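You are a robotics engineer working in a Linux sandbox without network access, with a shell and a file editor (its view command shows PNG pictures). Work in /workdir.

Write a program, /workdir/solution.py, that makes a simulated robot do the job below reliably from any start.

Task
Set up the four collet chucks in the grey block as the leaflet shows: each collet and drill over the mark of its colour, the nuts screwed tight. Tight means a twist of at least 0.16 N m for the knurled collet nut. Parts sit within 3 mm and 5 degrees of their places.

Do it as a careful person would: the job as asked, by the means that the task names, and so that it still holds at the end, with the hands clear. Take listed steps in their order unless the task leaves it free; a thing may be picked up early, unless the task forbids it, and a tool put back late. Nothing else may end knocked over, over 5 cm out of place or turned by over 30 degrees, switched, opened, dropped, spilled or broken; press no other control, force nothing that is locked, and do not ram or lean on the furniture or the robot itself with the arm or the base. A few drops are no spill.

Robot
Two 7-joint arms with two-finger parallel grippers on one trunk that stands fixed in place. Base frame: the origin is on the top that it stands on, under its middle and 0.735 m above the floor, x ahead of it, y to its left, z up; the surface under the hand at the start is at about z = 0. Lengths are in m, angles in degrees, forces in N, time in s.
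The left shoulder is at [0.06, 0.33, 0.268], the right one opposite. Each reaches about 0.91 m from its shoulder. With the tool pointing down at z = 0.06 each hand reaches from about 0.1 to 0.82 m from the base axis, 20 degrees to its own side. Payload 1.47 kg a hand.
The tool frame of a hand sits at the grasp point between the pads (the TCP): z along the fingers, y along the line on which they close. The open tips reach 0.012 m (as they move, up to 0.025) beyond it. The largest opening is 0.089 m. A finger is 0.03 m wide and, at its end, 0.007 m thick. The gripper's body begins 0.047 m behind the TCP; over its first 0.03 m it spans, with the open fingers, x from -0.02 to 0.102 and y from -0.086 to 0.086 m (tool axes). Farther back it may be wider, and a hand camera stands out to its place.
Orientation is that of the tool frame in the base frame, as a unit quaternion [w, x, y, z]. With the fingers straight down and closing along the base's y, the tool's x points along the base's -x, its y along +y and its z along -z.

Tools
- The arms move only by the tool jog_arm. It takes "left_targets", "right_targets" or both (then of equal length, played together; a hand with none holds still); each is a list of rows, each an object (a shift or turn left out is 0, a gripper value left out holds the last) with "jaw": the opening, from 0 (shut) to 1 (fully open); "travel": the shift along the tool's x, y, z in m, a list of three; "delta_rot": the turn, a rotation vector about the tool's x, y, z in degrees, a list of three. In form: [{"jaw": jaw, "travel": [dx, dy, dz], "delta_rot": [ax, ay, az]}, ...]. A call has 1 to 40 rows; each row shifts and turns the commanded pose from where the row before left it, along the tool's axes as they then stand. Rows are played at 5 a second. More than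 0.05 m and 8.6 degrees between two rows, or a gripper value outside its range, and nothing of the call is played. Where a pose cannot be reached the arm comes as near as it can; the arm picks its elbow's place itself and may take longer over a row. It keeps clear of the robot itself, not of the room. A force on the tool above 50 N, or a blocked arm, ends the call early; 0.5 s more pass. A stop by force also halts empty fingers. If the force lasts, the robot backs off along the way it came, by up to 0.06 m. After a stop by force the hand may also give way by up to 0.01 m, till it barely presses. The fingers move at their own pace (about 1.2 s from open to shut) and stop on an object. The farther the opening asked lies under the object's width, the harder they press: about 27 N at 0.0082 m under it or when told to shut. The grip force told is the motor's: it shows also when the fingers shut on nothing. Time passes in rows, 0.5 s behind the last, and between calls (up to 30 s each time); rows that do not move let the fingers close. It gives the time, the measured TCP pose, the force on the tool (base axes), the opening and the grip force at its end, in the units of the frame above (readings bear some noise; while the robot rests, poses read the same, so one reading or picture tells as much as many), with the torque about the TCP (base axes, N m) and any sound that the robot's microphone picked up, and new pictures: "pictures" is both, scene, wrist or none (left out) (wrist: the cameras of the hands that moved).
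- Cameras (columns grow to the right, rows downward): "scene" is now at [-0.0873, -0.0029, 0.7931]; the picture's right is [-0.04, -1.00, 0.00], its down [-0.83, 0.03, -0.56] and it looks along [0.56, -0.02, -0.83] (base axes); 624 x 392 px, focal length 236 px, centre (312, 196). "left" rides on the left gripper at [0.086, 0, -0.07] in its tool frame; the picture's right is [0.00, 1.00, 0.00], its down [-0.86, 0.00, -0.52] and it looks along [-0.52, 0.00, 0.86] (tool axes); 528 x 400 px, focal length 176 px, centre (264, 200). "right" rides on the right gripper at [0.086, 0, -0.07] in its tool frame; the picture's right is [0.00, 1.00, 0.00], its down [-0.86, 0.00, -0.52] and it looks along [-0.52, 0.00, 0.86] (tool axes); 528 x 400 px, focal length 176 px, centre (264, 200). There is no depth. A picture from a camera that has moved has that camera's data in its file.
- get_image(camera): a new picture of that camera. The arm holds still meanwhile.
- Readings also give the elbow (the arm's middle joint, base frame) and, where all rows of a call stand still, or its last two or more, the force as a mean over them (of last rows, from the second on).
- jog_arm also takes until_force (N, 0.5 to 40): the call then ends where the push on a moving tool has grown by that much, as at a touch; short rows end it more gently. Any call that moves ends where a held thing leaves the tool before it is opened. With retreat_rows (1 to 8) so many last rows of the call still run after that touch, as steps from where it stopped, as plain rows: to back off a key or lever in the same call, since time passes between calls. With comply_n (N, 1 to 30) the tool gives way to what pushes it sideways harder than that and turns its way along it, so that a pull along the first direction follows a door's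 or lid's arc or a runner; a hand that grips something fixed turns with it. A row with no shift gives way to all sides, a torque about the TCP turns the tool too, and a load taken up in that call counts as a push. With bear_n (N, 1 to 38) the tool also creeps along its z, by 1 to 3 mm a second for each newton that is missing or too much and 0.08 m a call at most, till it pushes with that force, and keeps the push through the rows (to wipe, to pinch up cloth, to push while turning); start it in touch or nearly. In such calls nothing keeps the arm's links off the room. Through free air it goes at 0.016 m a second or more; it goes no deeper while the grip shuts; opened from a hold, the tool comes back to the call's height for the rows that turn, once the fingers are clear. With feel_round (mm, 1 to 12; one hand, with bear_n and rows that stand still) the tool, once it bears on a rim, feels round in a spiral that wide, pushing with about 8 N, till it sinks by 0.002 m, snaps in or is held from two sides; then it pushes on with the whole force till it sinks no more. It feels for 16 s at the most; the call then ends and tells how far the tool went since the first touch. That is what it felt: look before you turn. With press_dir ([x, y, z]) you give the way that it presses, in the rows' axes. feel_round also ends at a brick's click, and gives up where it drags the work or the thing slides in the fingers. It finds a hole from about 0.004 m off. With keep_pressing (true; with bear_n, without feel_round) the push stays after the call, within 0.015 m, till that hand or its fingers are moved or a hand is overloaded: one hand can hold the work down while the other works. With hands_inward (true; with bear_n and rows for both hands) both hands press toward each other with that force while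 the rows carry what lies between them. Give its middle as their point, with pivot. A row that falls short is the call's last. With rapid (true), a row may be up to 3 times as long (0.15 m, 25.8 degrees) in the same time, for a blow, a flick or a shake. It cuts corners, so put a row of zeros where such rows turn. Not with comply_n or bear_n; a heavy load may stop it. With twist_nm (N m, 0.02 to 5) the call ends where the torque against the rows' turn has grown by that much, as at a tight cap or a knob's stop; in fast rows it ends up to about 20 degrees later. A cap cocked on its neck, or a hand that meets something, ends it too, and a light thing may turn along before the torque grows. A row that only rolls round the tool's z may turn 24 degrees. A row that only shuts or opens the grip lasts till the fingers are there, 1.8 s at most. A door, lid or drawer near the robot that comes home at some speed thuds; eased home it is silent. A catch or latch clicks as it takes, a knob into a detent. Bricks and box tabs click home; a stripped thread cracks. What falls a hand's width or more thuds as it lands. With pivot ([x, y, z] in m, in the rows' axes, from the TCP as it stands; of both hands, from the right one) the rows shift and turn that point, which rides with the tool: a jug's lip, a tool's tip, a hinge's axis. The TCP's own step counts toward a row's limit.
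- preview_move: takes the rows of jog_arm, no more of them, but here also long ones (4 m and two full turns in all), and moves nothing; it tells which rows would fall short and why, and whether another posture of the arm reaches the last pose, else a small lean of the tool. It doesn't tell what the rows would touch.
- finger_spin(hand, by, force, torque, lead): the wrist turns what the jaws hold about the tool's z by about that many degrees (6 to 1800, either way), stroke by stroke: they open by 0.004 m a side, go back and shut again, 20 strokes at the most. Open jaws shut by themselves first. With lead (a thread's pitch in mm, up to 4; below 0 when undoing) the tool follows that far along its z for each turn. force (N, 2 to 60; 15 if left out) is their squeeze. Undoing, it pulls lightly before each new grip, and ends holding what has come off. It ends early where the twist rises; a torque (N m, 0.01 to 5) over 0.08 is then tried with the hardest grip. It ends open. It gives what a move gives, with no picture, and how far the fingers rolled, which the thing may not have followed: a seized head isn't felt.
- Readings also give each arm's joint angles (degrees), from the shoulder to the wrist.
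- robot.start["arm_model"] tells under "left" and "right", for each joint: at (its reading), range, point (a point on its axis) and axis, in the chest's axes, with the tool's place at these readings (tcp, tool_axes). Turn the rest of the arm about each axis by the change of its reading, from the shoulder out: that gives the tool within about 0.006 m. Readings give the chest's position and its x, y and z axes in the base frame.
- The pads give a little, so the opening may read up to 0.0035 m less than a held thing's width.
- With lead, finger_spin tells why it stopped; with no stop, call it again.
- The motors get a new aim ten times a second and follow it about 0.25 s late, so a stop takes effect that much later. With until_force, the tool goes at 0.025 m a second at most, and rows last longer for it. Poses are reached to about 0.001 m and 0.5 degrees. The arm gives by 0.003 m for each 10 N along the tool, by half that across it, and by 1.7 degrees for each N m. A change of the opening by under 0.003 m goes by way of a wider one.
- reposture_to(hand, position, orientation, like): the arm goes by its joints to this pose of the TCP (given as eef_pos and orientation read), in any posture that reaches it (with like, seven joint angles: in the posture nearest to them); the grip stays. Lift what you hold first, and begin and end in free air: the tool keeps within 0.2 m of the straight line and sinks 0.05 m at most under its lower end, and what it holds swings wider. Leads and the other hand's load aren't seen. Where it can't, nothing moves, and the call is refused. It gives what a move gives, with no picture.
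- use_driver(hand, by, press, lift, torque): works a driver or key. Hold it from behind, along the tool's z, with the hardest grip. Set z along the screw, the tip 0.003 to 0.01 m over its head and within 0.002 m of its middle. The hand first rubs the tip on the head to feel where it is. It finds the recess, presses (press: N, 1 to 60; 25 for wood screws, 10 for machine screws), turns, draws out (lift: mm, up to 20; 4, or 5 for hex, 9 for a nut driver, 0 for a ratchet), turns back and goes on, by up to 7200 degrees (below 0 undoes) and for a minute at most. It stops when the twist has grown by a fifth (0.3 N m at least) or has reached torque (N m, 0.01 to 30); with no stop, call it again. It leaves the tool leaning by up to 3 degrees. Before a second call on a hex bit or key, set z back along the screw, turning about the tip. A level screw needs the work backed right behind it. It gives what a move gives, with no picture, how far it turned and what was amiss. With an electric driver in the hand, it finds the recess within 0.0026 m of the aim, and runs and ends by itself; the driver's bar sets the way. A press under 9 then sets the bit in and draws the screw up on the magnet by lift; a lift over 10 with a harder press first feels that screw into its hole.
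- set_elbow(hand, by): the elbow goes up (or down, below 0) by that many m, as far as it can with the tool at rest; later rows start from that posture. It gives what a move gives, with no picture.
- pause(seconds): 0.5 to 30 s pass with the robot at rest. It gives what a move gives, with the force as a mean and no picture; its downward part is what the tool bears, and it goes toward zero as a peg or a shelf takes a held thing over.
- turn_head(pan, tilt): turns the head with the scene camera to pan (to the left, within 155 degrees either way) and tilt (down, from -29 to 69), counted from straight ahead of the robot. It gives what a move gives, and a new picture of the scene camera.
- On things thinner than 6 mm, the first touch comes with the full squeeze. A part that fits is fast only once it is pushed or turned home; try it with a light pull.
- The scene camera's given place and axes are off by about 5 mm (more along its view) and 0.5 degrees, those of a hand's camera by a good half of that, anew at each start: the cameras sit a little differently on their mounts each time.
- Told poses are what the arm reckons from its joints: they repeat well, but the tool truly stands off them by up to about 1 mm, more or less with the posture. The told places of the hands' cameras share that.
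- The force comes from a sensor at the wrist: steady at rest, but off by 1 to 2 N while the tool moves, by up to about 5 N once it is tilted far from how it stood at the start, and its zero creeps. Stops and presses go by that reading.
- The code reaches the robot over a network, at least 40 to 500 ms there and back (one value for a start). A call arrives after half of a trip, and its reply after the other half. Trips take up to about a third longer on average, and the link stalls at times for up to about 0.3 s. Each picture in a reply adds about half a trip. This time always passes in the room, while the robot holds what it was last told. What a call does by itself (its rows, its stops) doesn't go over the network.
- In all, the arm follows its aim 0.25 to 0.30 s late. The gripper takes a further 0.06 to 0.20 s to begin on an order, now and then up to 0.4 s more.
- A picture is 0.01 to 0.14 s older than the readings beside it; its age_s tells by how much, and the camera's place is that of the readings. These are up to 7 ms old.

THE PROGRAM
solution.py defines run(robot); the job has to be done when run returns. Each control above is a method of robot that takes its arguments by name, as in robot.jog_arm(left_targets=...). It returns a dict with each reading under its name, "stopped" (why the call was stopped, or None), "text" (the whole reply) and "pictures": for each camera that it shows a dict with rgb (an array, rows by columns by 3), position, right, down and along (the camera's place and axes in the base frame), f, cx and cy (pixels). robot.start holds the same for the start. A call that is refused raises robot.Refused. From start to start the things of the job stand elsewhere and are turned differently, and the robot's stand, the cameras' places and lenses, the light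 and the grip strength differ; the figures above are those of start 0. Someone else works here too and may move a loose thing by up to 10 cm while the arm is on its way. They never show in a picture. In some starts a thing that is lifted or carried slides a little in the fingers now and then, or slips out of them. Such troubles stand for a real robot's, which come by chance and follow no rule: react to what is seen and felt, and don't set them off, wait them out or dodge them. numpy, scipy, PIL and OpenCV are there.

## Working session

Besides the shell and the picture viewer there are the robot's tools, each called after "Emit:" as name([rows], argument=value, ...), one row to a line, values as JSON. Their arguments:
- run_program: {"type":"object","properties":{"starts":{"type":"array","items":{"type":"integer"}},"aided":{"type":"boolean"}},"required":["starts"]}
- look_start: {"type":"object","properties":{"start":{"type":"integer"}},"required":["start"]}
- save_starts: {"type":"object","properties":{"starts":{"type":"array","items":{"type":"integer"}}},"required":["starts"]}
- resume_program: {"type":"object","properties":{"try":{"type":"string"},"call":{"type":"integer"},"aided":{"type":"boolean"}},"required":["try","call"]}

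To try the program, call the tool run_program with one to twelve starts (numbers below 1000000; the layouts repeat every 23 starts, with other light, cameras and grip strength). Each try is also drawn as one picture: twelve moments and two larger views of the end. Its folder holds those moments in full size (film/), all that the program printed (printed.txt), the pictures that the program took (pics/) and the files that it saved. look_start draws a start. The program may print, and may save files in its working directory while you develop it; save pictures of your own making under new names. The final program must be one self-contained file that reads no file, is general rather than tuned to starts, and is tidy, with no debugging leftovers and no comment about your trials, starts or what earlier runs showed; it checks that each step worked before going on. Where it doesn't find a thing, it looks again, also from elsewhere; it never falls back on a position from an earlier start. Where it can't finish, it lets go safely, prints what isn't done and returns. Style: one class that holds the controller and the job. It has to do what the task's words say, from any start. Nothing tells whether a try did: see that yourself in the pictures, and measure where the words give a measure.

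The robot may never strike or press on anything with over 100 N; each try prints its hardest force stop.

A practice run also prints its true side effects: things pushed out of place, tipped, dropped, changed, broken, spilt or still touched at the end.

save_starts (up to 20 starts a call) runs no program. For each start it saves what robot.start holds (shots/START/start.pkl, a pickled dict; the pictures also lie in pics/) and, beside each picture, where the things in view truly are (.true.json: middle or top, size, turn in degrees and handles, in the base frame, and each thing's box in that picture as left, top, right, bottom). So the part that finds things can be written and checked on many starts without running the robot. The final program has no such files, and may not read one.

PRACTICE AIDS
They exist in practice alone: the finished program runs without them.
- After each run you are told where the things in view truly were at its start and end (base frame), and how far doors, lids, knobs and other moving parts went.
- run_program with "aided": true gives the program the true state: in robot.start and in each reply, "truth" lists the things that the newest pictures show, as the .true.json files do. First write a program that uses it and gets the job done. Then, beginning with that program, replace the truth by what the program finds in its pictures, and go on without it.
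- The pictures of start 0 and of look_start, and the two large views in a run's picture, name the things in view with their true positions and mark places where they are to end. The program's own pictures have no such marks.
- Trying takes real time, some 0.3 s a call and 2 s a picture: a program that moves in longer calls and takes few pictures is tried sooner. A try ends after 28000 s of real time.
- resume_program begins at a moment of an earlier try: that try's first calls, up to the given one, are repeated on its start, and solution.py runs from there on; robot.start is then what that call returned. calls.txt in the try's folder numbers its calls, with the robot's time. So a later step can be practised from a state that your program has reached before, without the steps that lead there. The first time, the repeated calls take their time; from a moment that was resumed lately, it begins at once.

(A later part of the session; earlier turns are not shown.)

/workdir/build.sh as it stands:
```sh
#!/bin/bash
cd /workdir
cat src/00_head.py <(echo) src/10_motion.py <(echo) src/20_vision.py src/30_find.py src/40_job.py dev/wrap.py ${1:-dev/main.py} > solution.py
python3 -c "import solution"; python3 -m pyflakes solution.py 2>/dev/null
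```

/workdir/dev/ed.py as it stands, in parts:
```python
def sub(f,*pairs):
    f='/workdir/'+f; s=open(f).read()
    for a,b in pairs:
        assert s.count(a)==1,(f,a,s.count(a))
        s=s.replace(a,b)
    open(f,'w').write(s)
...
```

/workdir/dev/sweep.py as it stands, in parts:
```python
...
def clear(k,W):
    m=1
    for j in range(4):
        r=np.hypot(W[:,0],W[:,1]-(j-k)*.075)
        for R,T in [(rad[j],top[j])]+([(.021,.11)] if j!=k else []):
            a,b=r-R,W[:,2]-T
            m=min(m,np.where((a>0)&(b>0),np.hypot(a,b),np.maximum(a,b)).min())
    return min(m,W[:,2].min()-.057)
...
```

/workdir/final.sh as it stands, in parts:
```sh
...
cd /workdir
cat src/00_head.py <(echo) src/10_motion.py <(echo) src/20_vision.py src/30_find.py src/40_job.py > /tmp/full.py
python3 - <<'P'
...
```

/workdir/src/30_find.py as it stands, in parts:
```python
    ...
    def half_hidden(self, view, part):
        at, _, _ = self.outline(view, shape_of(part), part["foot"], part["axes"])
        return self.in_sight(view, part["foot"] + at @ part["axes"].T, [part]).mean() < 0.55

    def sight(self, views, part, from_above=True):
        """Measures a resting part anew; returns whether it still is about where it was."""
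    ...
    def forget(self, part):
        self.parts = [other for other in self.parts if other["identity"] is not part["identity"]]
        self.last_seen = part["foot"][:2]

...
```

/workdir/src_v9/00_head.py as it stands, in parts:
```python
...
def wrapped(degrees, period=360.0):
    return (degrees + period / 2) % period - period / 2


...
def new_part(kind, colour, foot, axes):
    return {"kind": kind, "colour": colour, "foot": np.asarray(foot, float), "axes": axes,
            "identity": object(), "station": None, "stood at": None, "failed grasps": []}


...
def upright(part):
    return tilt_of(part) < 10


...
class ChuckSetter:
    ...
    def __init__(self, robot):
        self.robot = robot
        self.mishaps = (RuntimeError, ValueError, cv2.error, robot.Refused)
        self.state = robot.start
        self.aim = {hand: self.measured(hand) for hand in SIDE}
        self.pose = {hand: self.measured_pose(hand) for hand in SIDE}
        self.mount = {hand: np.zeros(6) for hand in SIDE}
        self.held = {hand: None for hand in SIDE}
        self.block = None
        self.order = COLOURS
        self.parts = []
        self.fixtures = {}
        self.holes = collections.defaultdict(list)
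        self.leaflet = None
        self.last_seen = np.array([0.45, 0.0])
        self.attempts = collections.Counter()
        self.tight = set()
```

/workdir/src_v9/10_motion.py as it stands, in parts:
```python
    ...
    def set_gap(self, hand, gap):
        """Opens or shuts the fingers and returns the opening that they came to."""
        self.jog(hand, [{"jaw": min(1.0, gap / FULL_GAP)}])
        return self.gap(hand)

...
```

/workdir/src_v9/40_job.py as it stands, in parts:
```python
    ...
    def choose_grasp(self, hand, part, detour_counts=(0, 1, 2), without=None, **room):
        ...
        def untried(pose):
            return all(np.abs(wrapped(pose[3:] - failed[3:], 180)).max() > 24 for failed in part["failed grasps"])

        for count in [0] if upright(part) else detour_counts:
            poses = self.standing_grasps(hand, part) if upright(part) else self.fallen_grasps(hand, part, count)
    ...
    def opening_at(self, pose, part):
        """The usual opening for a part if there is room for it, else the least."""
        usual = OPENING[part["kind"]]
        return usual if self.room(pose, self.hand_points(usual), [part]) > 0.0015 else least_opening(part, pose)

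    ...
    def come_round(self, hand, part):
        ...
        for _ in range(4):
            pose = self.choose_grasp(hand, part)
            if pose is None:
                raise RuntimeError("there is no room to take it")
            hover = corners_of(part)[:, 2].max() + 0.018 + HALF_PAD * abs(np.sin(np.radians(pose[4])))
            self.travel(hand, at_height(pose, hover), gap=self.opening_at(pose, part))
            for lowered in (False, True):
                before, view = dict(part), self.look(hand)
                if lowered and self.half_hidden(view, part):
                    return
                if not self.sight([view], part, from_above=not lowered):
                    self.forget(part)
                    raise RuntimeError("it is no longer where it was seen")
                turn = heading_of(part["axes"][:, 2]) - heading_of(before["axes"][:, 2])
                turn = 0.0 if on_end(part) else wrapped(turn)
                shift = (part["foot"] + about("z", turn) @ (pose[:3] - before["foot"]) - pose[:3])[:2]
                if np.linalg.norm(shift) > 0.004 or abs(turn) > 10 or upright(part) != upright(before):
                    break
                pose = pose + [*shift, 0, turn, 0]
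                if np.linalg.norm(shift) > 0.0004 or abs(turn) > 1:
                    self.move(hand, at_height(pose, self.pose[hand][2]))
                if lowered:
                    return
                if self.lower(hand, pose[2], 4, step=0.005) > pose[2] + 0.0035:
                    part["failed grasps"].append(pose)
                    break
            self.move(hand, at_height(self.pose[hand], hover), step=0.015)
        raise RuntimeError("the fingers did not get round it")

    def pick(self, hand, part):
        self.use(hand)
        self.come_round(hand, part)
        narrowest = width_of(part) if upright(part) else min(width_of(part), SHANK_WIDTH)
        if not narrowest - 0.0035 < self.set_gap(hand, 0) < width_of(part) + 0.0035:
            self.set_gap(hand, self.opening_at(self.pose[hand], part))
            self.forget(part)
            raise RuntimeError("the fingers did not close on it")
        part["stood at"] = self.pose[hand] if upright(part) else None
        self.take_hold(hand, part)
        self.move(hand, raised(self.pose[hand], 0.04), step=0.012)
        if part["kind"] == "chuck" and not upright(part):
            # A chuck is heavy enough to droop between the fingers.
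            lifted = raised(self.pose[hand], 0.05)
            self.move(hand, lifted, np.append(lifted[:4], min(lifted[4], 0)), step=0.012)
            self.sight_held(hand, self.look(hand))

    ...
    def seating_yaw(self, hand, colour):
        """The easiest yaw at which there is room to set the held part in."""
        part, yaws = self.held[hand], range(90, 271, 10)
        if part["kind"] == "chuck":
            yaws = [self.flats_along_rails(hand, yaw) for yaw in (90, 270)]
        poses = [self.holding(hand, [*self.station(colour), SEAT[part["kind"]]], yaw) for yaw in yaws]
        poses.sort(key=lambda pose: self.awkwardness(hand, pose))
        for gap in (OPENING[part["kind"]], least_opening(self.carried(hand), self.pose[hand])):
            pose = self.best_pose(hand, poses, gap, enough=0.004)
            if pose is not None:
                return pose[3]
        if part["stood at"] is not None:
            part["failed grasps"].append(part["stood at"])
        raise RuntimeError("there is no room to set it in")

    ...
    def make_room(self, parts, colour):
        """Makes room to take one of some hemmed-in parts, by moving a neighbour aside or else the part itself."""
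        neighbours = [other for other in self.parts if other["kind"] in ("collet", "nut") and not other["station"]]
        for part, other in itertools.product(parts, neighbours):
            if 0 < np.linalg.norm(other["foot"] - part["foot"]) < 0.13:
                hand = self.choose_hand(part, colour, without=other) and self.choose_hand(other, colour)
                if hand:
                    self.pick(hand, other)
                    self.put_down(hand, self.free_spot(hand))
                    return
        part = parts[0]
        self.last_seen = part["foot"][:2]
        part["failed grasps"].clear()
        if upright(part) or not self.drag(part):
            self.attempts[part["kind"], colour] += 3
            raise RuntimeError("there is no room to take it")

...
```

View /tmp/m.png

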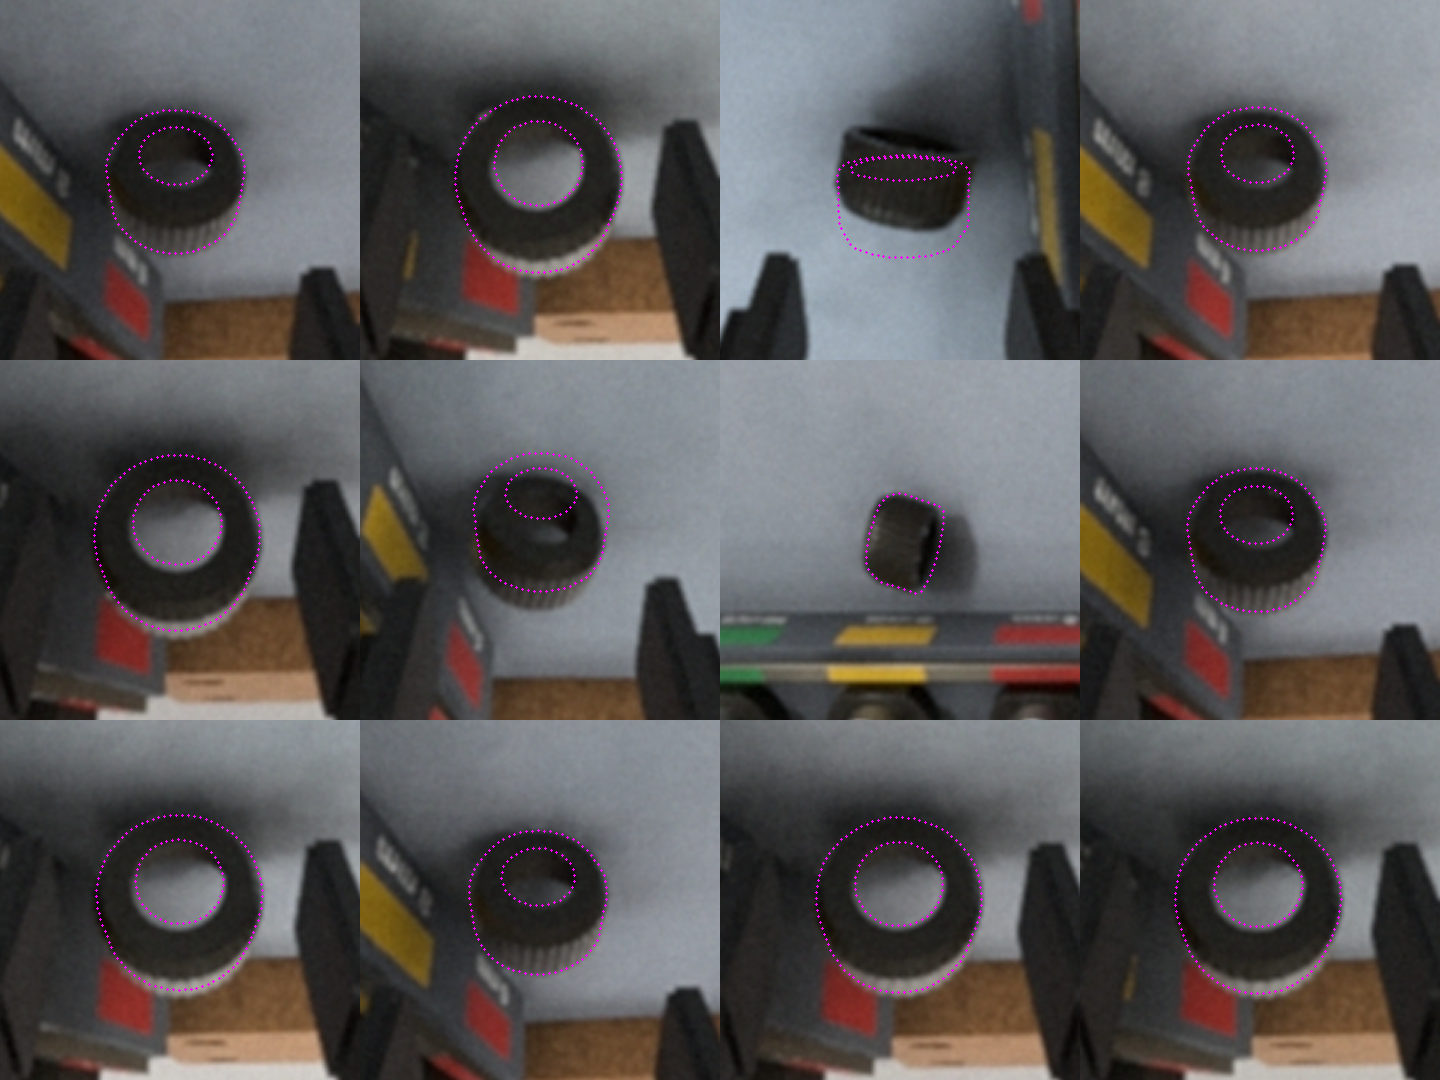

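```bash
cd /workdir && grep -n "failed grasps" src/*.py dev/*.py; python3 - <<'EOF'
exec(open('dev/ed.py').read())
sub('src/00_head.py',
('''"identity": object(), "station": None, "stood at": None, "failed grasps": []}''','''"identity": object(), "station": None, "stood at": None}'''),
('''        self.attempts = collections.Counter()
''','''        self.attempts = collections.Counter()
        self.failed_grasps = []
'''))
sub('src/40_job.py',
('''            return all(np.abs(wrapped(pose[3:] - failed[3:], 180)).max() > 24 for failed in part["failed grasps"])
''','''            return all(np.abs(wrapped(pose[3:] - failed[3:], 180)).max() > 24
                       for failed in self.failed_grasps if np.linalg.norm(pose[:3] - failed[:3]) < 0.02)
'''),
('''                if lowered and self.half_hidden(view, part):
                    return
                if not self.sight([view], part, from_above=not lowered):
                    self.forget(part)
''','''                seen = self.sight([view], part, from_above=not lowered)
                unclear = not upright(before) and not (seen and part["share"] > 0.55)
                if lowered and (unclear or self.half_hidden(view, before)):
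                    part.update(before)
                    return
                if not seen:
                    self.failed_grasps.append(pose)
                    self.forget(part)
'''),
('''                    part["failed grasps"].append(pose)
''','''                    self.failed_grasps.append(pose)
'''),
('''            part["failed grasps"].append(part["stood at"])''','''            self.failed_grasps.append(part["stood at"])'''),
('''        part["failed grasps"].clear()''','''        self.failed_grasps.clear()'''),
('''            self.set_gap(hand, self.opening_at(self.pose[hand], part))
            self.forget(part)
            raise RuntimeError("the fingers did not close on it")''','''            self.set_gap(hand, self.opening_at(self.pose[hand], part))
            self.failed_grasps.append(self.pose[hand])
            self.forget(part)
            raise RuntimeError("the fingers did not close on it")'''))
EOF
grep -n "failed" src/*.py; cat dev/wrap.py | head -80
```

```text
src/00_head.py:162:            "identity": object(), "station": None, "stood at": None, "failed grasps": []}
src/40_job.py:69:            return all(np.abs(wrapped(pose[3:] - failed[3:], 180)).max() > 24 for failed in part["failed grasps"])
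src/40_job.py:118:                    part["failed grasps"].append(pose)
src/40_job.py:255:            part["failed grasps"].append(part["stood at"])
src/40_job.py:349:        part["failed grasps"].clear()
src/00_head.py:290:        self.failed_grasps = []
src/40_job.py:67:        """The most direct grasp that has not failed and that there is room for, also if another part were gone."""
src/40_job.py:69:            return all(np.abs(wrapped(pose[3:] - failed[3:], 180)).max() > 24
src/40_job.py:70:                       for failed in self.failed_grasps if np.linalg.norm(pose[:3] - failed[:3]) < 0.02)
src/40_job.py:109:                    self.failed_grasps.append(pose)
src/40_job.py:123:                    self.failed_grasps.append(pose)
src/40_job.py:134:            self.failed_grasps.append(self.pose[hand])
src/40_job.py:261:            self.failed_grasps.append(part["stood at"])
src/40_job.py:355:        self.failed_grasps.clear()


import pickle, traceback, time
CN={'six':'red','eight':'yellow','ten':'green','twelve':'blue'}
def fmt(x): return np.round(x,2).tolist() if isinstance(x,(np.ndarray,float,np.floating)) else x
class Spy:
    def __init__(s,robot): s.r=robot; s.start=robot.start; s.Refused=robot.Refused; s.n=0; s.job=None; s.truth=robot.start.get('truth',[])
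    def __getattr__(s,name):
        def call(**k):
            s.n+=1; r=getattr(s.r,name)(**k)
            if r.get('truth') and name=='get_image': s.truth=r['truth']
            if name!='get_image':
                for l in r['text'].split('\n'):
                    if l and not l.startswith(('left_','right_','chest','head','time_s','left joints allow','right joints allow','stops so','hardest')) and 'as was asked' not in l and 'amount asked' not in l: s.job.note('   >',name,l[:160])
                for h in SIDE:
                    if s.job and s.job.arm_room(h,r[h+'_joint angles'])<0.008: s.job.note('   NEAR LEAFLET',h,s.job.arm_room(h,r[h+'_joint angles'])*1000)
                if r['right_elbow'][1]<-0.42: s.job.note('   ELBOW',r['right_elbow'],r['right_joint angles'])
            return r
        return call
class Dev(ChuckSetter):
    count=0
    def note(self,*a):
        if a[0]=='blobs' and not a[2]: return
        if a[0]=='locate':
            f=max(a[2],key=lambda f:(self.convincing(f),f['share'])); a=(traceback.extract_stack(limit=3)[0].name.replace('<genexpr>','sight'),f['kind'],f['colour'],((f['foot']-a[1]['foot'])*1000).round(1),f['share'],f['count'],f['paint'],*self.err(f))
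        print('%4d %6.1f'%(self.robot.n,self.state['time_s']),*map(fmt,a),file=open('log.txt','a'))
    def err(self,p):
        L={'chuck':.086,'collet':.035,'nut':.023}.get(p['kind']) or DRILL_LENGTH[p['colour']]; c=along_part(p,L/2)
        T=[t for t in self.robot.truth if t['name'].split()[-1]==p['kind'] and CN.get(t['name'].split()[0])==p['colour']]
        if not T: return ()
        t=min(T,key=lambda t:np.linalg.norm(t['centre']-c)); return 'err',((c-t['centre'])*1000).round(1),'tilt',t['tilt'],'yaw',t['yaw']
    def look(self,hand):
        r=self.robot.get_image(camera=hand); self.count+=1
        st=traceback.extract_stack(limit=2)[0].name
        pickle.dump(dict(hand=hand,tag=st,call=self.robot.n,pic=dict(r['pictures'][hand]),truth=r.get('truth',[]),state={k:v for k,v in self.state.items() if k not in('pictures','truth','text')},mount=self.mount[hand],block=self.block,self=self.snap()),open('v%03d.pkl'%self.count,'wb'))
        return self.view_of(hand,r['pictures'][hand])
    def snap(self): return {k:v for k,v in self.__dict__.items() if k not in('robot','state','mishaps')}
    def mark(self,name):
        self.note('==',name,'v%03d'%self.count); pickle.dump(self.snap(),open('s%04d.pkl'%self.robot.n,'wb'))
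    def take_stock(self,views,fallen):
        t=time.process_time(); super().take_stock(views,fallen); self.note('stock',time.process_time()-t,self.missing(),[(p['kind'],p['colour'],(p['foot']*1000).round().tolist(),p['axes'][:,2].round(2).tolist()) for p in self.parts if not upright(p) or (p['foot'][2]>0.01 and not p['station'])])
    def bring(self,kind,colour):
        self.mark('bring %s %s'%(kind,colour)); super().bring(kind,colour)
    def pick(self,hand,part):
        ChuckSetter.pick(self,hand,part); self.note("picked",part['kind'],hand,(raised(self.pose[hand],-.04)*[1000,1000,1000,1,1]).round(),'slant',self.slant(hand),self.gap(hand)*1000,self.state[hand+'_joint angles'])
    def put_down(self,hand,pose):
        self.note('put down',(pose*[1000,1000,1000,1,1]).round()); super().put_down(hand,pose)
    def tighten(self,colour):
        self.mark('tighten '+colour); super().tighten(colour); self.note('true',*self.err(dict(self.placed('nut',colour),foot=self.placed('nut',colour)['foot']*[1,1,0]+[0,0,TIGHT_SEAT])))
    def recover(self):
        self.note('TROUBLE',traceback.format_exc().strip().split('\n')[-1][:150],[f.name for f in traceback.extract_tb(__import__('sys').exc_info()[2])]); super().recover(); self.mark('recovered')
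def make(robot,cls=None):
    spy=Spy(robot); job=(cls or Dev)(spy); spy.job=job; return job
def _drag(self,part):
    r=ChuckSetter.drag(self,part); self.note('dragged',r,part['kind'],(eye_catcher(part)*1000).round(),[(self.pose[h]*[1000,1000,1000,1,1]).round().tolist() for h in SIDE]); return r
Dev.drag=_drag
def slid(J,slides):
    pick=J.pick
    def p(hand,part):
        s=slides.pop(part['colour'],0)*0.001 if upright(part) else 0
        GRIP_HEIGHT['drill']=0.055+s
        try: pick(hand,part)
        finally: GRIP_HEIGHT['drill']=0.055
        g=part['grip']; g['foot']=g['foot']+s*g['axes'][:,2]; J.note('SLID',s*1000)
    Dev.pick=staticmethod(p); J.attempts.clear(); J.set_all('drill')
```

```bash
cd /workdir && python3 dev/snaps.py "047_start3:672:until('nut','yellow',4)" > /tmp/main.py; ./build.sh /tmp/main.py; sed -n 36,46p runs/047_start10/log.txt | cut -c1-200; sed -n 100,112p runs/047_start10/calls.txt; cat src/10_motion.py
```

```text
  94  157.2 lowered chuck green [0.0, 0.0] 0 5.89 [0.0, 0.0, -2.3]
  96  159.9 == bring chuck yellow v029
 100  166.3 sight chuck None [0.4, -0.7, 0.0] 0.84 169.0 1.0 err [-0.7, -0.4, -0.2] tilt 0 yaw -175.0
 103  170.1 sight chuck None [-0.2, -0.1, -0.2] 0.84 227.0 1.0 err [-0.9, -0.5, -0.4] tilt 0 yaw -175.0
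 105  173.7 picked chuck right [472.0, -323.0, 65.0, 150.0, 0.0] slant -0.07 31.7 [9.6, -2.7, -8.7, 137.6, -0.3, 45.1, 31.2]
 107  178.8    > jog_arm heard: thud, thud
 109  180.3 DROP chuck None [409.72, 1.86, 129.9] [([0.837, -0.276, -0.715], 90)]
 112  185.6 in_seat chuck None [0.0, -0.0, -4.8] 0.25 30.0 1.0 err [-0.7, -76.3, -4.8] tilt 0 yaw 91.0
 115  190.2 in_seat chuck None [0.0, -0.0, -4.8] 0.2 21.0 1.0 err [-0.6, -76.2, -4.8] tilt 0 yaw 91.0
 117  193.1 in_seat chuck None [0.0, -0.0, -5.2] 0.25 25.0 1.0 err [-0.7, -75.8, -5.2] tilt 0 yaw 91.0
 117  193.1 TROUBLE RuntimeError: it does not sit in its seat ['set_all', 'bring', 'bring', 'bring', 'set_in', 'check_seat']
100 166.5 s get_image
101 167.6 s jog_arm
102 170.1 s jog_arm
103 170.3 s get_image
104 172.2 s jog_arm
105 173.7 s jog_arm
106 178.8 s jog_arm
107 180.3 s jog_arm
108 182.5 s pause
109 182.7 s get_image
110 184.5 s jog_arm
111 185.6 s jog_arm
112 185.8 s get_image
    # ------------------------------------------------------------------ arms

    def measured(self, hand):
        """The TCP's position and the tool's axes as the arm tells them."""
        w, x, y, z = self.state[hand + "_orientation"]
        return np.array(self.state[hand + "_eef_pos"]), Rotation.from_quat([x, y, z, w]).as_matrix()

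    def measured_pose(self, hand):
        """The hand pose, its yaw counted as far round as the wrist is wound."""
        position, axes = self.measured(hand)
        tip = position + axes @ TIP
        yaw = np.degrees(np.arctan2(-axes[0, 1], axes[1, 1]))
        wound = self.easy_yaw(hand, tip) + SIDE[hand] * self.state[hand + "_joint angles"][6]
        return np.array([*tip, wound + wrapped(yaw - wound), np.degrees(np.arctan2(axes[2, 0], -axes[2, 2]))])

    def gap(self, hand):
        return self.state[hand + "_finger_gap"]

    def force(self, hand):
        return np.array(self.state[hand + "_contact_force"])

    def shoulder(self, hand):
        return np.array([0.06, 0.33 * SIDE[hand], 0.268])

    def easy_yaw(self, hand, place):
        """The yaw at which the last wrist joint stands in the middle of its range."""
        dx, dy = np.asarray(place)[:2] - self.shoulder(hand)[:2]
        return 180.0 + np.degrees(np.arctan2(dy, dx))

    def posture(self, hand, pose):
        """The joint angles that give a pose with the elbow straight above the line to the wrist."""
        ahead, _, along = tool_axes(*pose[3:]).T
        reach = pose[:3] - HAND_LENGTH * along - self.shoulder(hand)
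        forearm = reach * [1, 1, 0]
        for _ in range(6):
            offset = unit(forearm - (forearm @ along) * along)
            wrist = reach - WRIST_OFFSET * offset
            stretch, heading = np.linalg.norm(wrist), np.arctan2(wrist[1], wrist[0])
            spread = (UPPER_ARM ** 2 + stretch ** 2 - FOREARM ** 2) / (2 * UPPER_ARM * stretch)
            rise = np.arcsin(wrist[2] / stretch) + np.arccos(np.clip(spread, -1, 1))
            outward, upward = np.hypot(*wrist[:2]) - UPPER_ARM * np.cos(rise), wrist[2] - UPPER_ARM * np.sin(rise)
            slope = np.arctan2(upward, outward) - FOREARM_CRANK
            forearm = np.array([np.cos(heading) * np.cos(slope), np.sin(heading) * np.cos(slope), np.sin(slope)])
        pitch, side = np.pi / 2 - UPPER_ARM_CRANK - rise, SIDE[hand]
        roll = angle_between(np.cross(UP, forearm), np.cross(forearm, along), forearm)
        return np.degrees([-side * heading, pitch, 0.0, np.pi / 2 - pitch - slope, -side * roll,
                           np.arccos(forearm @ along), -side * angle_between(offset, ahead, along)])

    def arm_room(self, hand, joints):
        """How far the upper arm, which is wider than it is thick, stays from the leaflet's top edge."""
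        if self.leaflet is None:
            return np.inf
        top, axes = self.leaflet
        edge = top - self.shoulder(hand) + np.outer(np.linspace(-1, 1, 21) * LEAFLET_HALF_WIDTH, axes[:, 1])
        under, aside, _ = (edge @ about("z", -SIDE[hand] * joints[0]) @ about("y", joints[1])).T
        return np.hypot(under, np.maximum(np.abs(aside) - 0.035, 0)).min() - 0.053

    def reaches(self, hand, pose, margin=0.006):
        """Whether the arm takes a pose with ease, clear of the leaflet and with its elbow not behind the robot."""
        joints = self.posture(hand, pose)
        return (all(EASY_JOINTS[:, 0] < joints) and all(joints < EASY_JOINTS[:, 1])
                and self.arm_room(hand, joints) > margin and abs(pose[3] - self.easy_yaw(hand, pose)) < 145)

    def straighten(self, hand, pose=None):
        """Goes by the joints to a pose in free air, with the elbow straight up."""
        pose = self.pose[hand] if pose is None else np.asarray(pose, float)
        axes = tool_axes(*pose[3:])
        self.state = self.robot.reposture_to(hand=hand, position=(pose[:3] - axes @ TIP).tolist(),
                                             orientation=np.roll(Rotation.from_matrix(axes).as_quat(), 1).tolist(),
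                                             like=self.posture(hand, pose).round(1).tolist())
        self.pose[hand], self.aim[hand] = pose, (pose[:3] - axes @ TIP, axes)
        if self.state["stopped"]:
            self.pose[hand], self.aim[hand] = self.measured_pose(hand), self.measured(hand)
            raise RuntimeError(self.state["stopped"])

    def jog(self, hand, rows, **options):
        """Plays rows; returns why they were stopped, if they were."""
        for first in range(0, len(rows), 40):
            self.state = self.robot.jog_arm(**{hand + "_targets": rows[first:first + 40]}, **options)
            if self.state["stopped"]:
                break
        return self.state["stopped"]

    def rows_through(self, hand, poses, step, turn):
        """Rows that lead through the poses, the hand poses on the way, and the aim that they leave."""
        position, axes = self.aim[hand]
        rows, track = [], [self.pose[hand]]
        for goal in poses:
            start, change = track[-1], np.asarray(goal, float) - track[-1]
            swing = np.hypot(*change[3:])
            count = int(np.ceil(max(np.linalg.norm(change[:3]) / step, swing / turn, 1) - 1e-6))
            for pose in start + change * np.linspace(0, 1, count + 1)[1:, None]:
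                goal_axes = tool_axes(*pose[3:])
                while True:
                    shift = axes.T @ (pose[:3] - goal_axes @ TIP - position)
                    rotation = Rotation.from_matrix(axes.T @ goal_axes).as_rotvec(degrees=True)
                    needed = int(max(np.linalg.norm(shift) / LONGEST_ROW, np.linalg.norm(rotation) / WIDEST_ROW)) + 1
                    # The robot rounds the rows, so the aim is carried on from the rounded values.
                    shift, rotation = np.round(shift / needed, 4), np.round(rotation / needed, 1)
                    rows.append({"travel": shift.tolist(), "delta_rot": rotation.tolist()})
                    position = position + axes @ shift
                    axes = axes @ Rotation.from_rotvec(rotation, degrees=True).as_matrix()
                    if needed == 1:
                        break
                track.append(pose)
        return rows, np.array(track), (position, axes)

    def move(self, hand, *poses, step=0.04, turn=8.0, gap=None, **options):
        """Moves through the poses in straight lines; returns whether a stop that was asked for ended it."""
        rows, track, aim = self.rows_through(hand, poses, step, turn)
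        if gap is not None:
            rows[0]["jaw"] = min(1.0, gap / FULL_GAP)
        stopped = self.jog(hand, rows, **options)
        reached, pose = self.measured_pose(hand), track[-1]
        if stopped:
            fine = ndimage.zoom(track, (20, 1), order=1)
            pose = fine[np.argmin(np.linalg.norm((fine - reached) * [1, 1, 1, 0.002, 0.002], axis=1))]
            aim = pose[:3] - tool_axes(*pose[3:]) @ TIP, tool_axes(*pose[3:])
        short = np.linalg.norm(reached[:3] - pose[:3]) > 0.006 or np.abs(reached[3:] - pose[3:]).max() > 4
        if short or "the measured one" in (stopped or ""):
            pose, aim = reached, self.measured(hand)
        self.pose[hand], self.aim[hand] = pose, aim
        if stopped and (not options or "blocked" in stopped or "left the tool" in stopped):
            raise RuntimeError(stopped)
        if short and not options:
            raise RuntimeError("the %s hand fell short of its aim" % hand)
        return bool(stopped)

    def set_gap(self, hand, gap):
        """Opens or shuts the fingers and returns the opening that they came to."""
        self.jog(hand, [{"jaw": min(1.0, gap / FULL_GAP)}])
        return self.gap(hand)

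    def lower(self, hand, z, force, step=0.003):
        """Lowers the fingertips to a height or to a touch, and returns the height reached."""
        self.move(hand, at_height(self.pose[hand], z), step=step, until_force=force)
        return self.measured_pose(hand)[2]

    # ------------------------------------------------------------------ room for the hands

    @staticmethod
    def finger_boxes(gap):
        """Boxes (low and high corner, tool frame) that enclose both fingers with their links."""
        pad = gap / 2
        tip = np.interp(gap, [0.026, 0.042, 0.06, FULL_GAP], [0.0253, 0.024, 0.0212, 0.012])
        knuckle = np.interp(gap, [0.0, 0.02, 0.05, FULL_GAP], [0.054, 0.063, 0.076, 0.086])
        boxes = [[(-0.015, pad, tip - 0.037), (0.015, pad + 0.007, tip)],
                 [(-0.008, pad + 0.007, tip - 0.045), (0.008, pad + 0.014, tip - 0.008)],
                 [(-0.0135, min(pad, 0.028), -0.05), (0.0135, pad + 0.019, tip - 0.037)]]
        for share in (0.25, 0.5, 0.75, 1.0):
            y = pad + 0.019 + share * (knuckle - pad - 0.019)
            boxes.append([(-0.006, y - 0.009, -0.07), (0.006, y, tip - 0.038 - 0.029 * share)])
        boxes = np.array(boxes)
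        return np.concatenate([boxes, boxes * [1, -1, 1]])

    def hand_points(self, gap):
        """Points on the edges, undersides and backs of the fingers, the gripper's body, the camera and the wrist."""
        body = [[(-0.021, -0.053, -0.06), (0.028, 0.053, -0.047)], [(-0.03, -0.053, -0.15), (0.036, 0.053, -0.068)],
                [(-0.057, -0.018, -0.12), (-0.03, 0.018, -0.08)], [(0.07, -0.022, -0.1), (0.104, 0.022, -0.064)],
                [(-0.045, -0.04, -0.29), (0.045, 0.04, -0.155)]]
        points = []
        for low, high in [*self.finger_boxes(gap), *np.array(body)]:
            wide = np.abs(high - low)[1] > 0.03
            spacing = 0.008 if wide else 0.004
            lines = [np.linspace(a, b, int(abs(b - a) / spacing) + 2) for a, b in zip(low, high)]
            grid = np.stack(np.meshgrid(*lines, indexing="ij"), -1)
            points += [grid[:, :, -1], grid[[0, 0, -1, -1], [0, -1, 0, -1]], grid[:int(wide), :, ::2]]
        return np.concatenate([p.reshape(-1, 3) for p in points]) - TIP

    def distances(self, points, spare=()):
        """How far each point is from everything known that stands on the table."""
        least = np.ones(len(points))
        if self.leaflet is not None:
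            ahead, aside, above = ((points - self.leaflet[0]) @ self.leaflet[1]).T
            before = (ahead * LEAFLET_TOP + above * LEAFLET_DEPTH) / np.hypot(LEAFLET_TOP, LEAFLET_DEPTH)
            least = np.max([before, np.abs(aside) - LEAFLET_HALF_WIDTH, above], axis=0)
        low, high = points[:, :2].min(axis=0) - 0.07, points[:, :2].max(axis=0) + 0.07
        spared = [part["identity"] for part in (*spare, *self.held.values()) if part]
        near = [prism for part in self.parts if part["identity"] not in spared for prism in prisms_of(part)
                if all(low < prism[0]) and all(prism[0] < high)]
        for centre, yaw, half, radius, top in [*self.fixtures.values(), *near]:
            x, y = (np.abs((points[:, :2] - centre) @ about("z", yaw)[:2, :2]) - half).T
            least = np.minimum(least, past_corner(past_corner(x, y) - radius, points[:, 2] - top))
        return least

    def clearance(self, points, spare=()):
        return self.distances(points, spare).min()

    def room(self, pose, points, spare=()):
        return self.clearance(pose[:3] + points @ tool_axes(*pose[3:]).T, spare)

    def best_pose(self, hand, poses, gap, spare=(), enough=0.008, least=0.0015):
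        """Of the poses, in their order, the first with enough room, else the one with the most."""
        points = self.hand_points(gap)
        best, most = None, least
        for pose in poses:
            pose = np.asarray(pose, float)
            if self.reaches(hand, pose) and self.reaches(hand, at_height(pose, max(pose[2], 0.18))):
                room = self.room(pose, points, spare)
                if room >= enough:
                    return pose
                if room > most:
                    best, most = pose, room
        return best

    def way_across(self, hand, start, goal, gap=None, by_joints=False):
        """Four poses from above a start to above a goal, just high enough for the hand and its load to pass.

        A lean that raises the camera is given up and taken up on the spot.
        """
        points = self.hand_points(max(self.gap(hand), gap or 0))[::3]
        if self.held[hand]:
            load = self.held[hand]["grip"]
            slid = corners_of(load) - (HEADROOM[load["kind"]] - min(HEADROOM.values())) * load["axes"][:, 2]
            points = np.concatenate([points, corners_of(load), slid])
        stages = [start, np.append(start[:4], min(start[4], 0)), np.append(goal[:4], min(goal[4], 0)), goal]
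        legs = [np.linspace(a, b, int(np.linalg.norm((b - a) / [0.012, 0.012, 1, 10, 10])) + 2)
                for a, b in zip(stages, stages[1:])]
        if by_joints:
            ends = (legs[1][[0, -1], :2] - self.shoulder(hand)[:2]) @ [1, 1j]
            arc = np.linspace(*np.abs(ends), len(legs[1])) * np.exp(1j * np.linspace(*np.angle(ends), len(legs[1])))
            legs[1][:, :2] = self.shoulder(hand)[:2] + np.column_stack([arc.real, arc.imag])
        swept = np.concatenate([at_height(pose, 0)[:3] + points @ tool_axes(*pose[3:]).T
                                for leg in legs for pose in leg])
        height = max(start[2], goal[2])
        while self.clearance(swept + height * UP) < (0.025 if by_joints else 0.014) and height < 0.33:
            height += 0.006
        return [at_height(pose, height) for pose in stages]

    def travel(self, hand, goal, gap=None, via=()):
        """Goes up, across and down to a pose; a load may be taken by way of other poses."""
        start, goal, part = self.pose[hand], np.asarray(goal, float), self.held[hand]
        far, route, step = np.linalg.norm((goal - start)[:2]) > 0.05, [start], 0.025 if part else 0.04
        for pose in via:
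            route += self.way_across(hand, route[-1], pose)
        up, leaving, arriving, over = self.way_across(hand, route[-1], goal, gap, by_joints=far and not part)
        if part or not far:
            route = [pose for before, pose in zip(route, route[1:]) if any(pose != before)]
            self.move(hand, *route, up, leaving, arriving, step=step)
        elif np.abs(leaving - start).max() > 0.001:
            self.move(hand, up, leaving)
        if far and (not part or abs(self.state[hand + "_joint angles"][2]) > 15):
            self.straighten(hand, arriving)
        if goal[4] > 0:
            self.move(hand, over)
        if gap and abs(gap - self.gap(hand)) > 0.003:
            self.set_gap(hand, gap)
        if over[2] > max(goal[2], TALLEST_LOOSE) + 0.001:
            self.move(hand, at_height(goal, max(goal[2], TALLEST_LOOSE)), step=step)
        if self.pose[hand][2] > goal[2] + 0.001 and self.lower(hand, goal[2], 6, step=0.005) > goal[2] + 0.004:
            raise RuntimeError("the %s hand met something on its way down" % hand)

    def park(self, hand):
        """Takes a hand to its own side, out of the way of the other."""
        middle = 0.0 if self.block is None else self.block[1]
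        y = max(middle + 0.36, 0.33) if hand == "left" else min(middle - 0.36, -0.31)
        goal = np.array([0.46, y, 0.23, 180.0, 0.0])
        if np.abs(goal - self.pose[hand]).max() > 0.02:
            self.travel(hand, goal, gap=None if self.held[hand] else 0.03)

    def park_both(self):
        for hand in SIDE:
            self.park(hand)

    def use(self, hand):
        self.park(OTHER[hand])

    def unwind(self):
        """Brings both arms to their own sides, and turns the wrists back from the ends of their range."""
        for hand in SIDE:
            wound = self.pose[hand][3] - self.easy_yaw(hand, self.pose[hand])
            self.straighten(hand, [0.46, 0.31 * SIDE[hand], 0.25, 180 + np.clip(wound, -150, 150), 0])
            self.move(hand, [0.46, 0.31 * SIDE[hand], 0.23, 180, 0])
```

Emit:
resume_program(try="047_start3", call=672, aided=true)

```text
start 3: the program ran to its end; ended at 1260 s after 53 calls; force stops 0; side effects: none; picture: runs/048_start3/film.png
truly, at the start (base frame, m): collet chuck middle [0.507, -0.275, 0.048], turned 150.0 degrees; six millimetre collet middle [0.563, 0.285, 0.018], turned 82.0 degrees; six millimetre drill middle [0.373, 0.365, 0.05], turned 97.0 degrees; collet chuck middle [0.522, -0.192, 0.048], turned 100.0 degrees; eight millimetre collet middle [0.51, 0.325, 0.018], turned 86.0 degrees; eight millimetre drill middle [0.364, 0.44, 0.053], turned 97.0 degrees; collet chuck middle [0.428, -0.26, 0.048], turned 180.0 degrees; ten millimetre collet middle [0.468, 0.342, 0.018], turned 92.0 degrees; ten millimetre drill middle [0.378, 0.327, 0.056], turned 97.0 degrees; collet chuck middle [0.443, -0.178, 0.048], turned 45.0 degrees; twelve millimetre collet middle [0.44, 0.27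, 0.018], turned 63.0 degrees; twelve millimetre drill middle [0.368, 0.403, 0.059], turned 97.0 degrees; knurled collet nut middle [0.549, -0.096, 0.012], turned -32.0 degrees; knurled collet nut middle [0.541, -0.005, 0.012], turned 8.0 degrees; knurled collet nut middle [0.471, 0.158, 0.012], turned 5.0 degrees; knurled collet nut middle [0.555, 0.106, 0.012], turned -39.0 degrees
truly, at the end (base frame, m): collet chuck middle [0.41, -0.072, 0.049], turned 89.0 degrees; six millimetre collet middle [0.41, -0.073, 0.088], turned 120.0 degrees; six millimetre drill middle [0.409, -0.073, 0.115], turned 136.0 degrees; collet chuck middle [0.41, 0.078, 0.049], turned 89.0 degrees; eight millimetre collet middle [0.41, 0.003, 0.088], turned 97.0 degrees; eight millimetre drill middle [0.41, 0.003, 0.118], turned 119.0 degrees; collet chuck middle [0.41, 0.003, 0.049], turned 91.0 degrees; ten millimetre collet middle [0.41, 0.077, 0.088], turned -105.0 degrees; ten millimetre drill middle [0.41, 0.077, 0.121], turned 107.0 degrees; collet chuck middle [0.41, 0.153, 0.049], turned 90.0 degrees; twelve millimetre collet middle [0.41, 0.153, 0.088], turned 76.0 degrees; twelve millimetre drill middle [0.41, 0.152, 0.124], turned 107.0 degrees; knurled collet nut middle [0.41, -0.072, 0.098], turned -43.0 degrees; knurled collet nut middle [0.41, 0.003, 0.098], turned 173.0 degrees; knurled collet nut middle [0.41, 0.153, 0.098], turned 15.0 degrees; knurled collet nut middle [0.41, 0.078, 0.098], turned -29.0 degrees
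placed True
```

```bash
cd /workdir && sed -i 's/^SEED=3;/SEED=4;/' dev/m_drop.py && ./build.sh dev/m_drop.py
```

```text
(no output)
```

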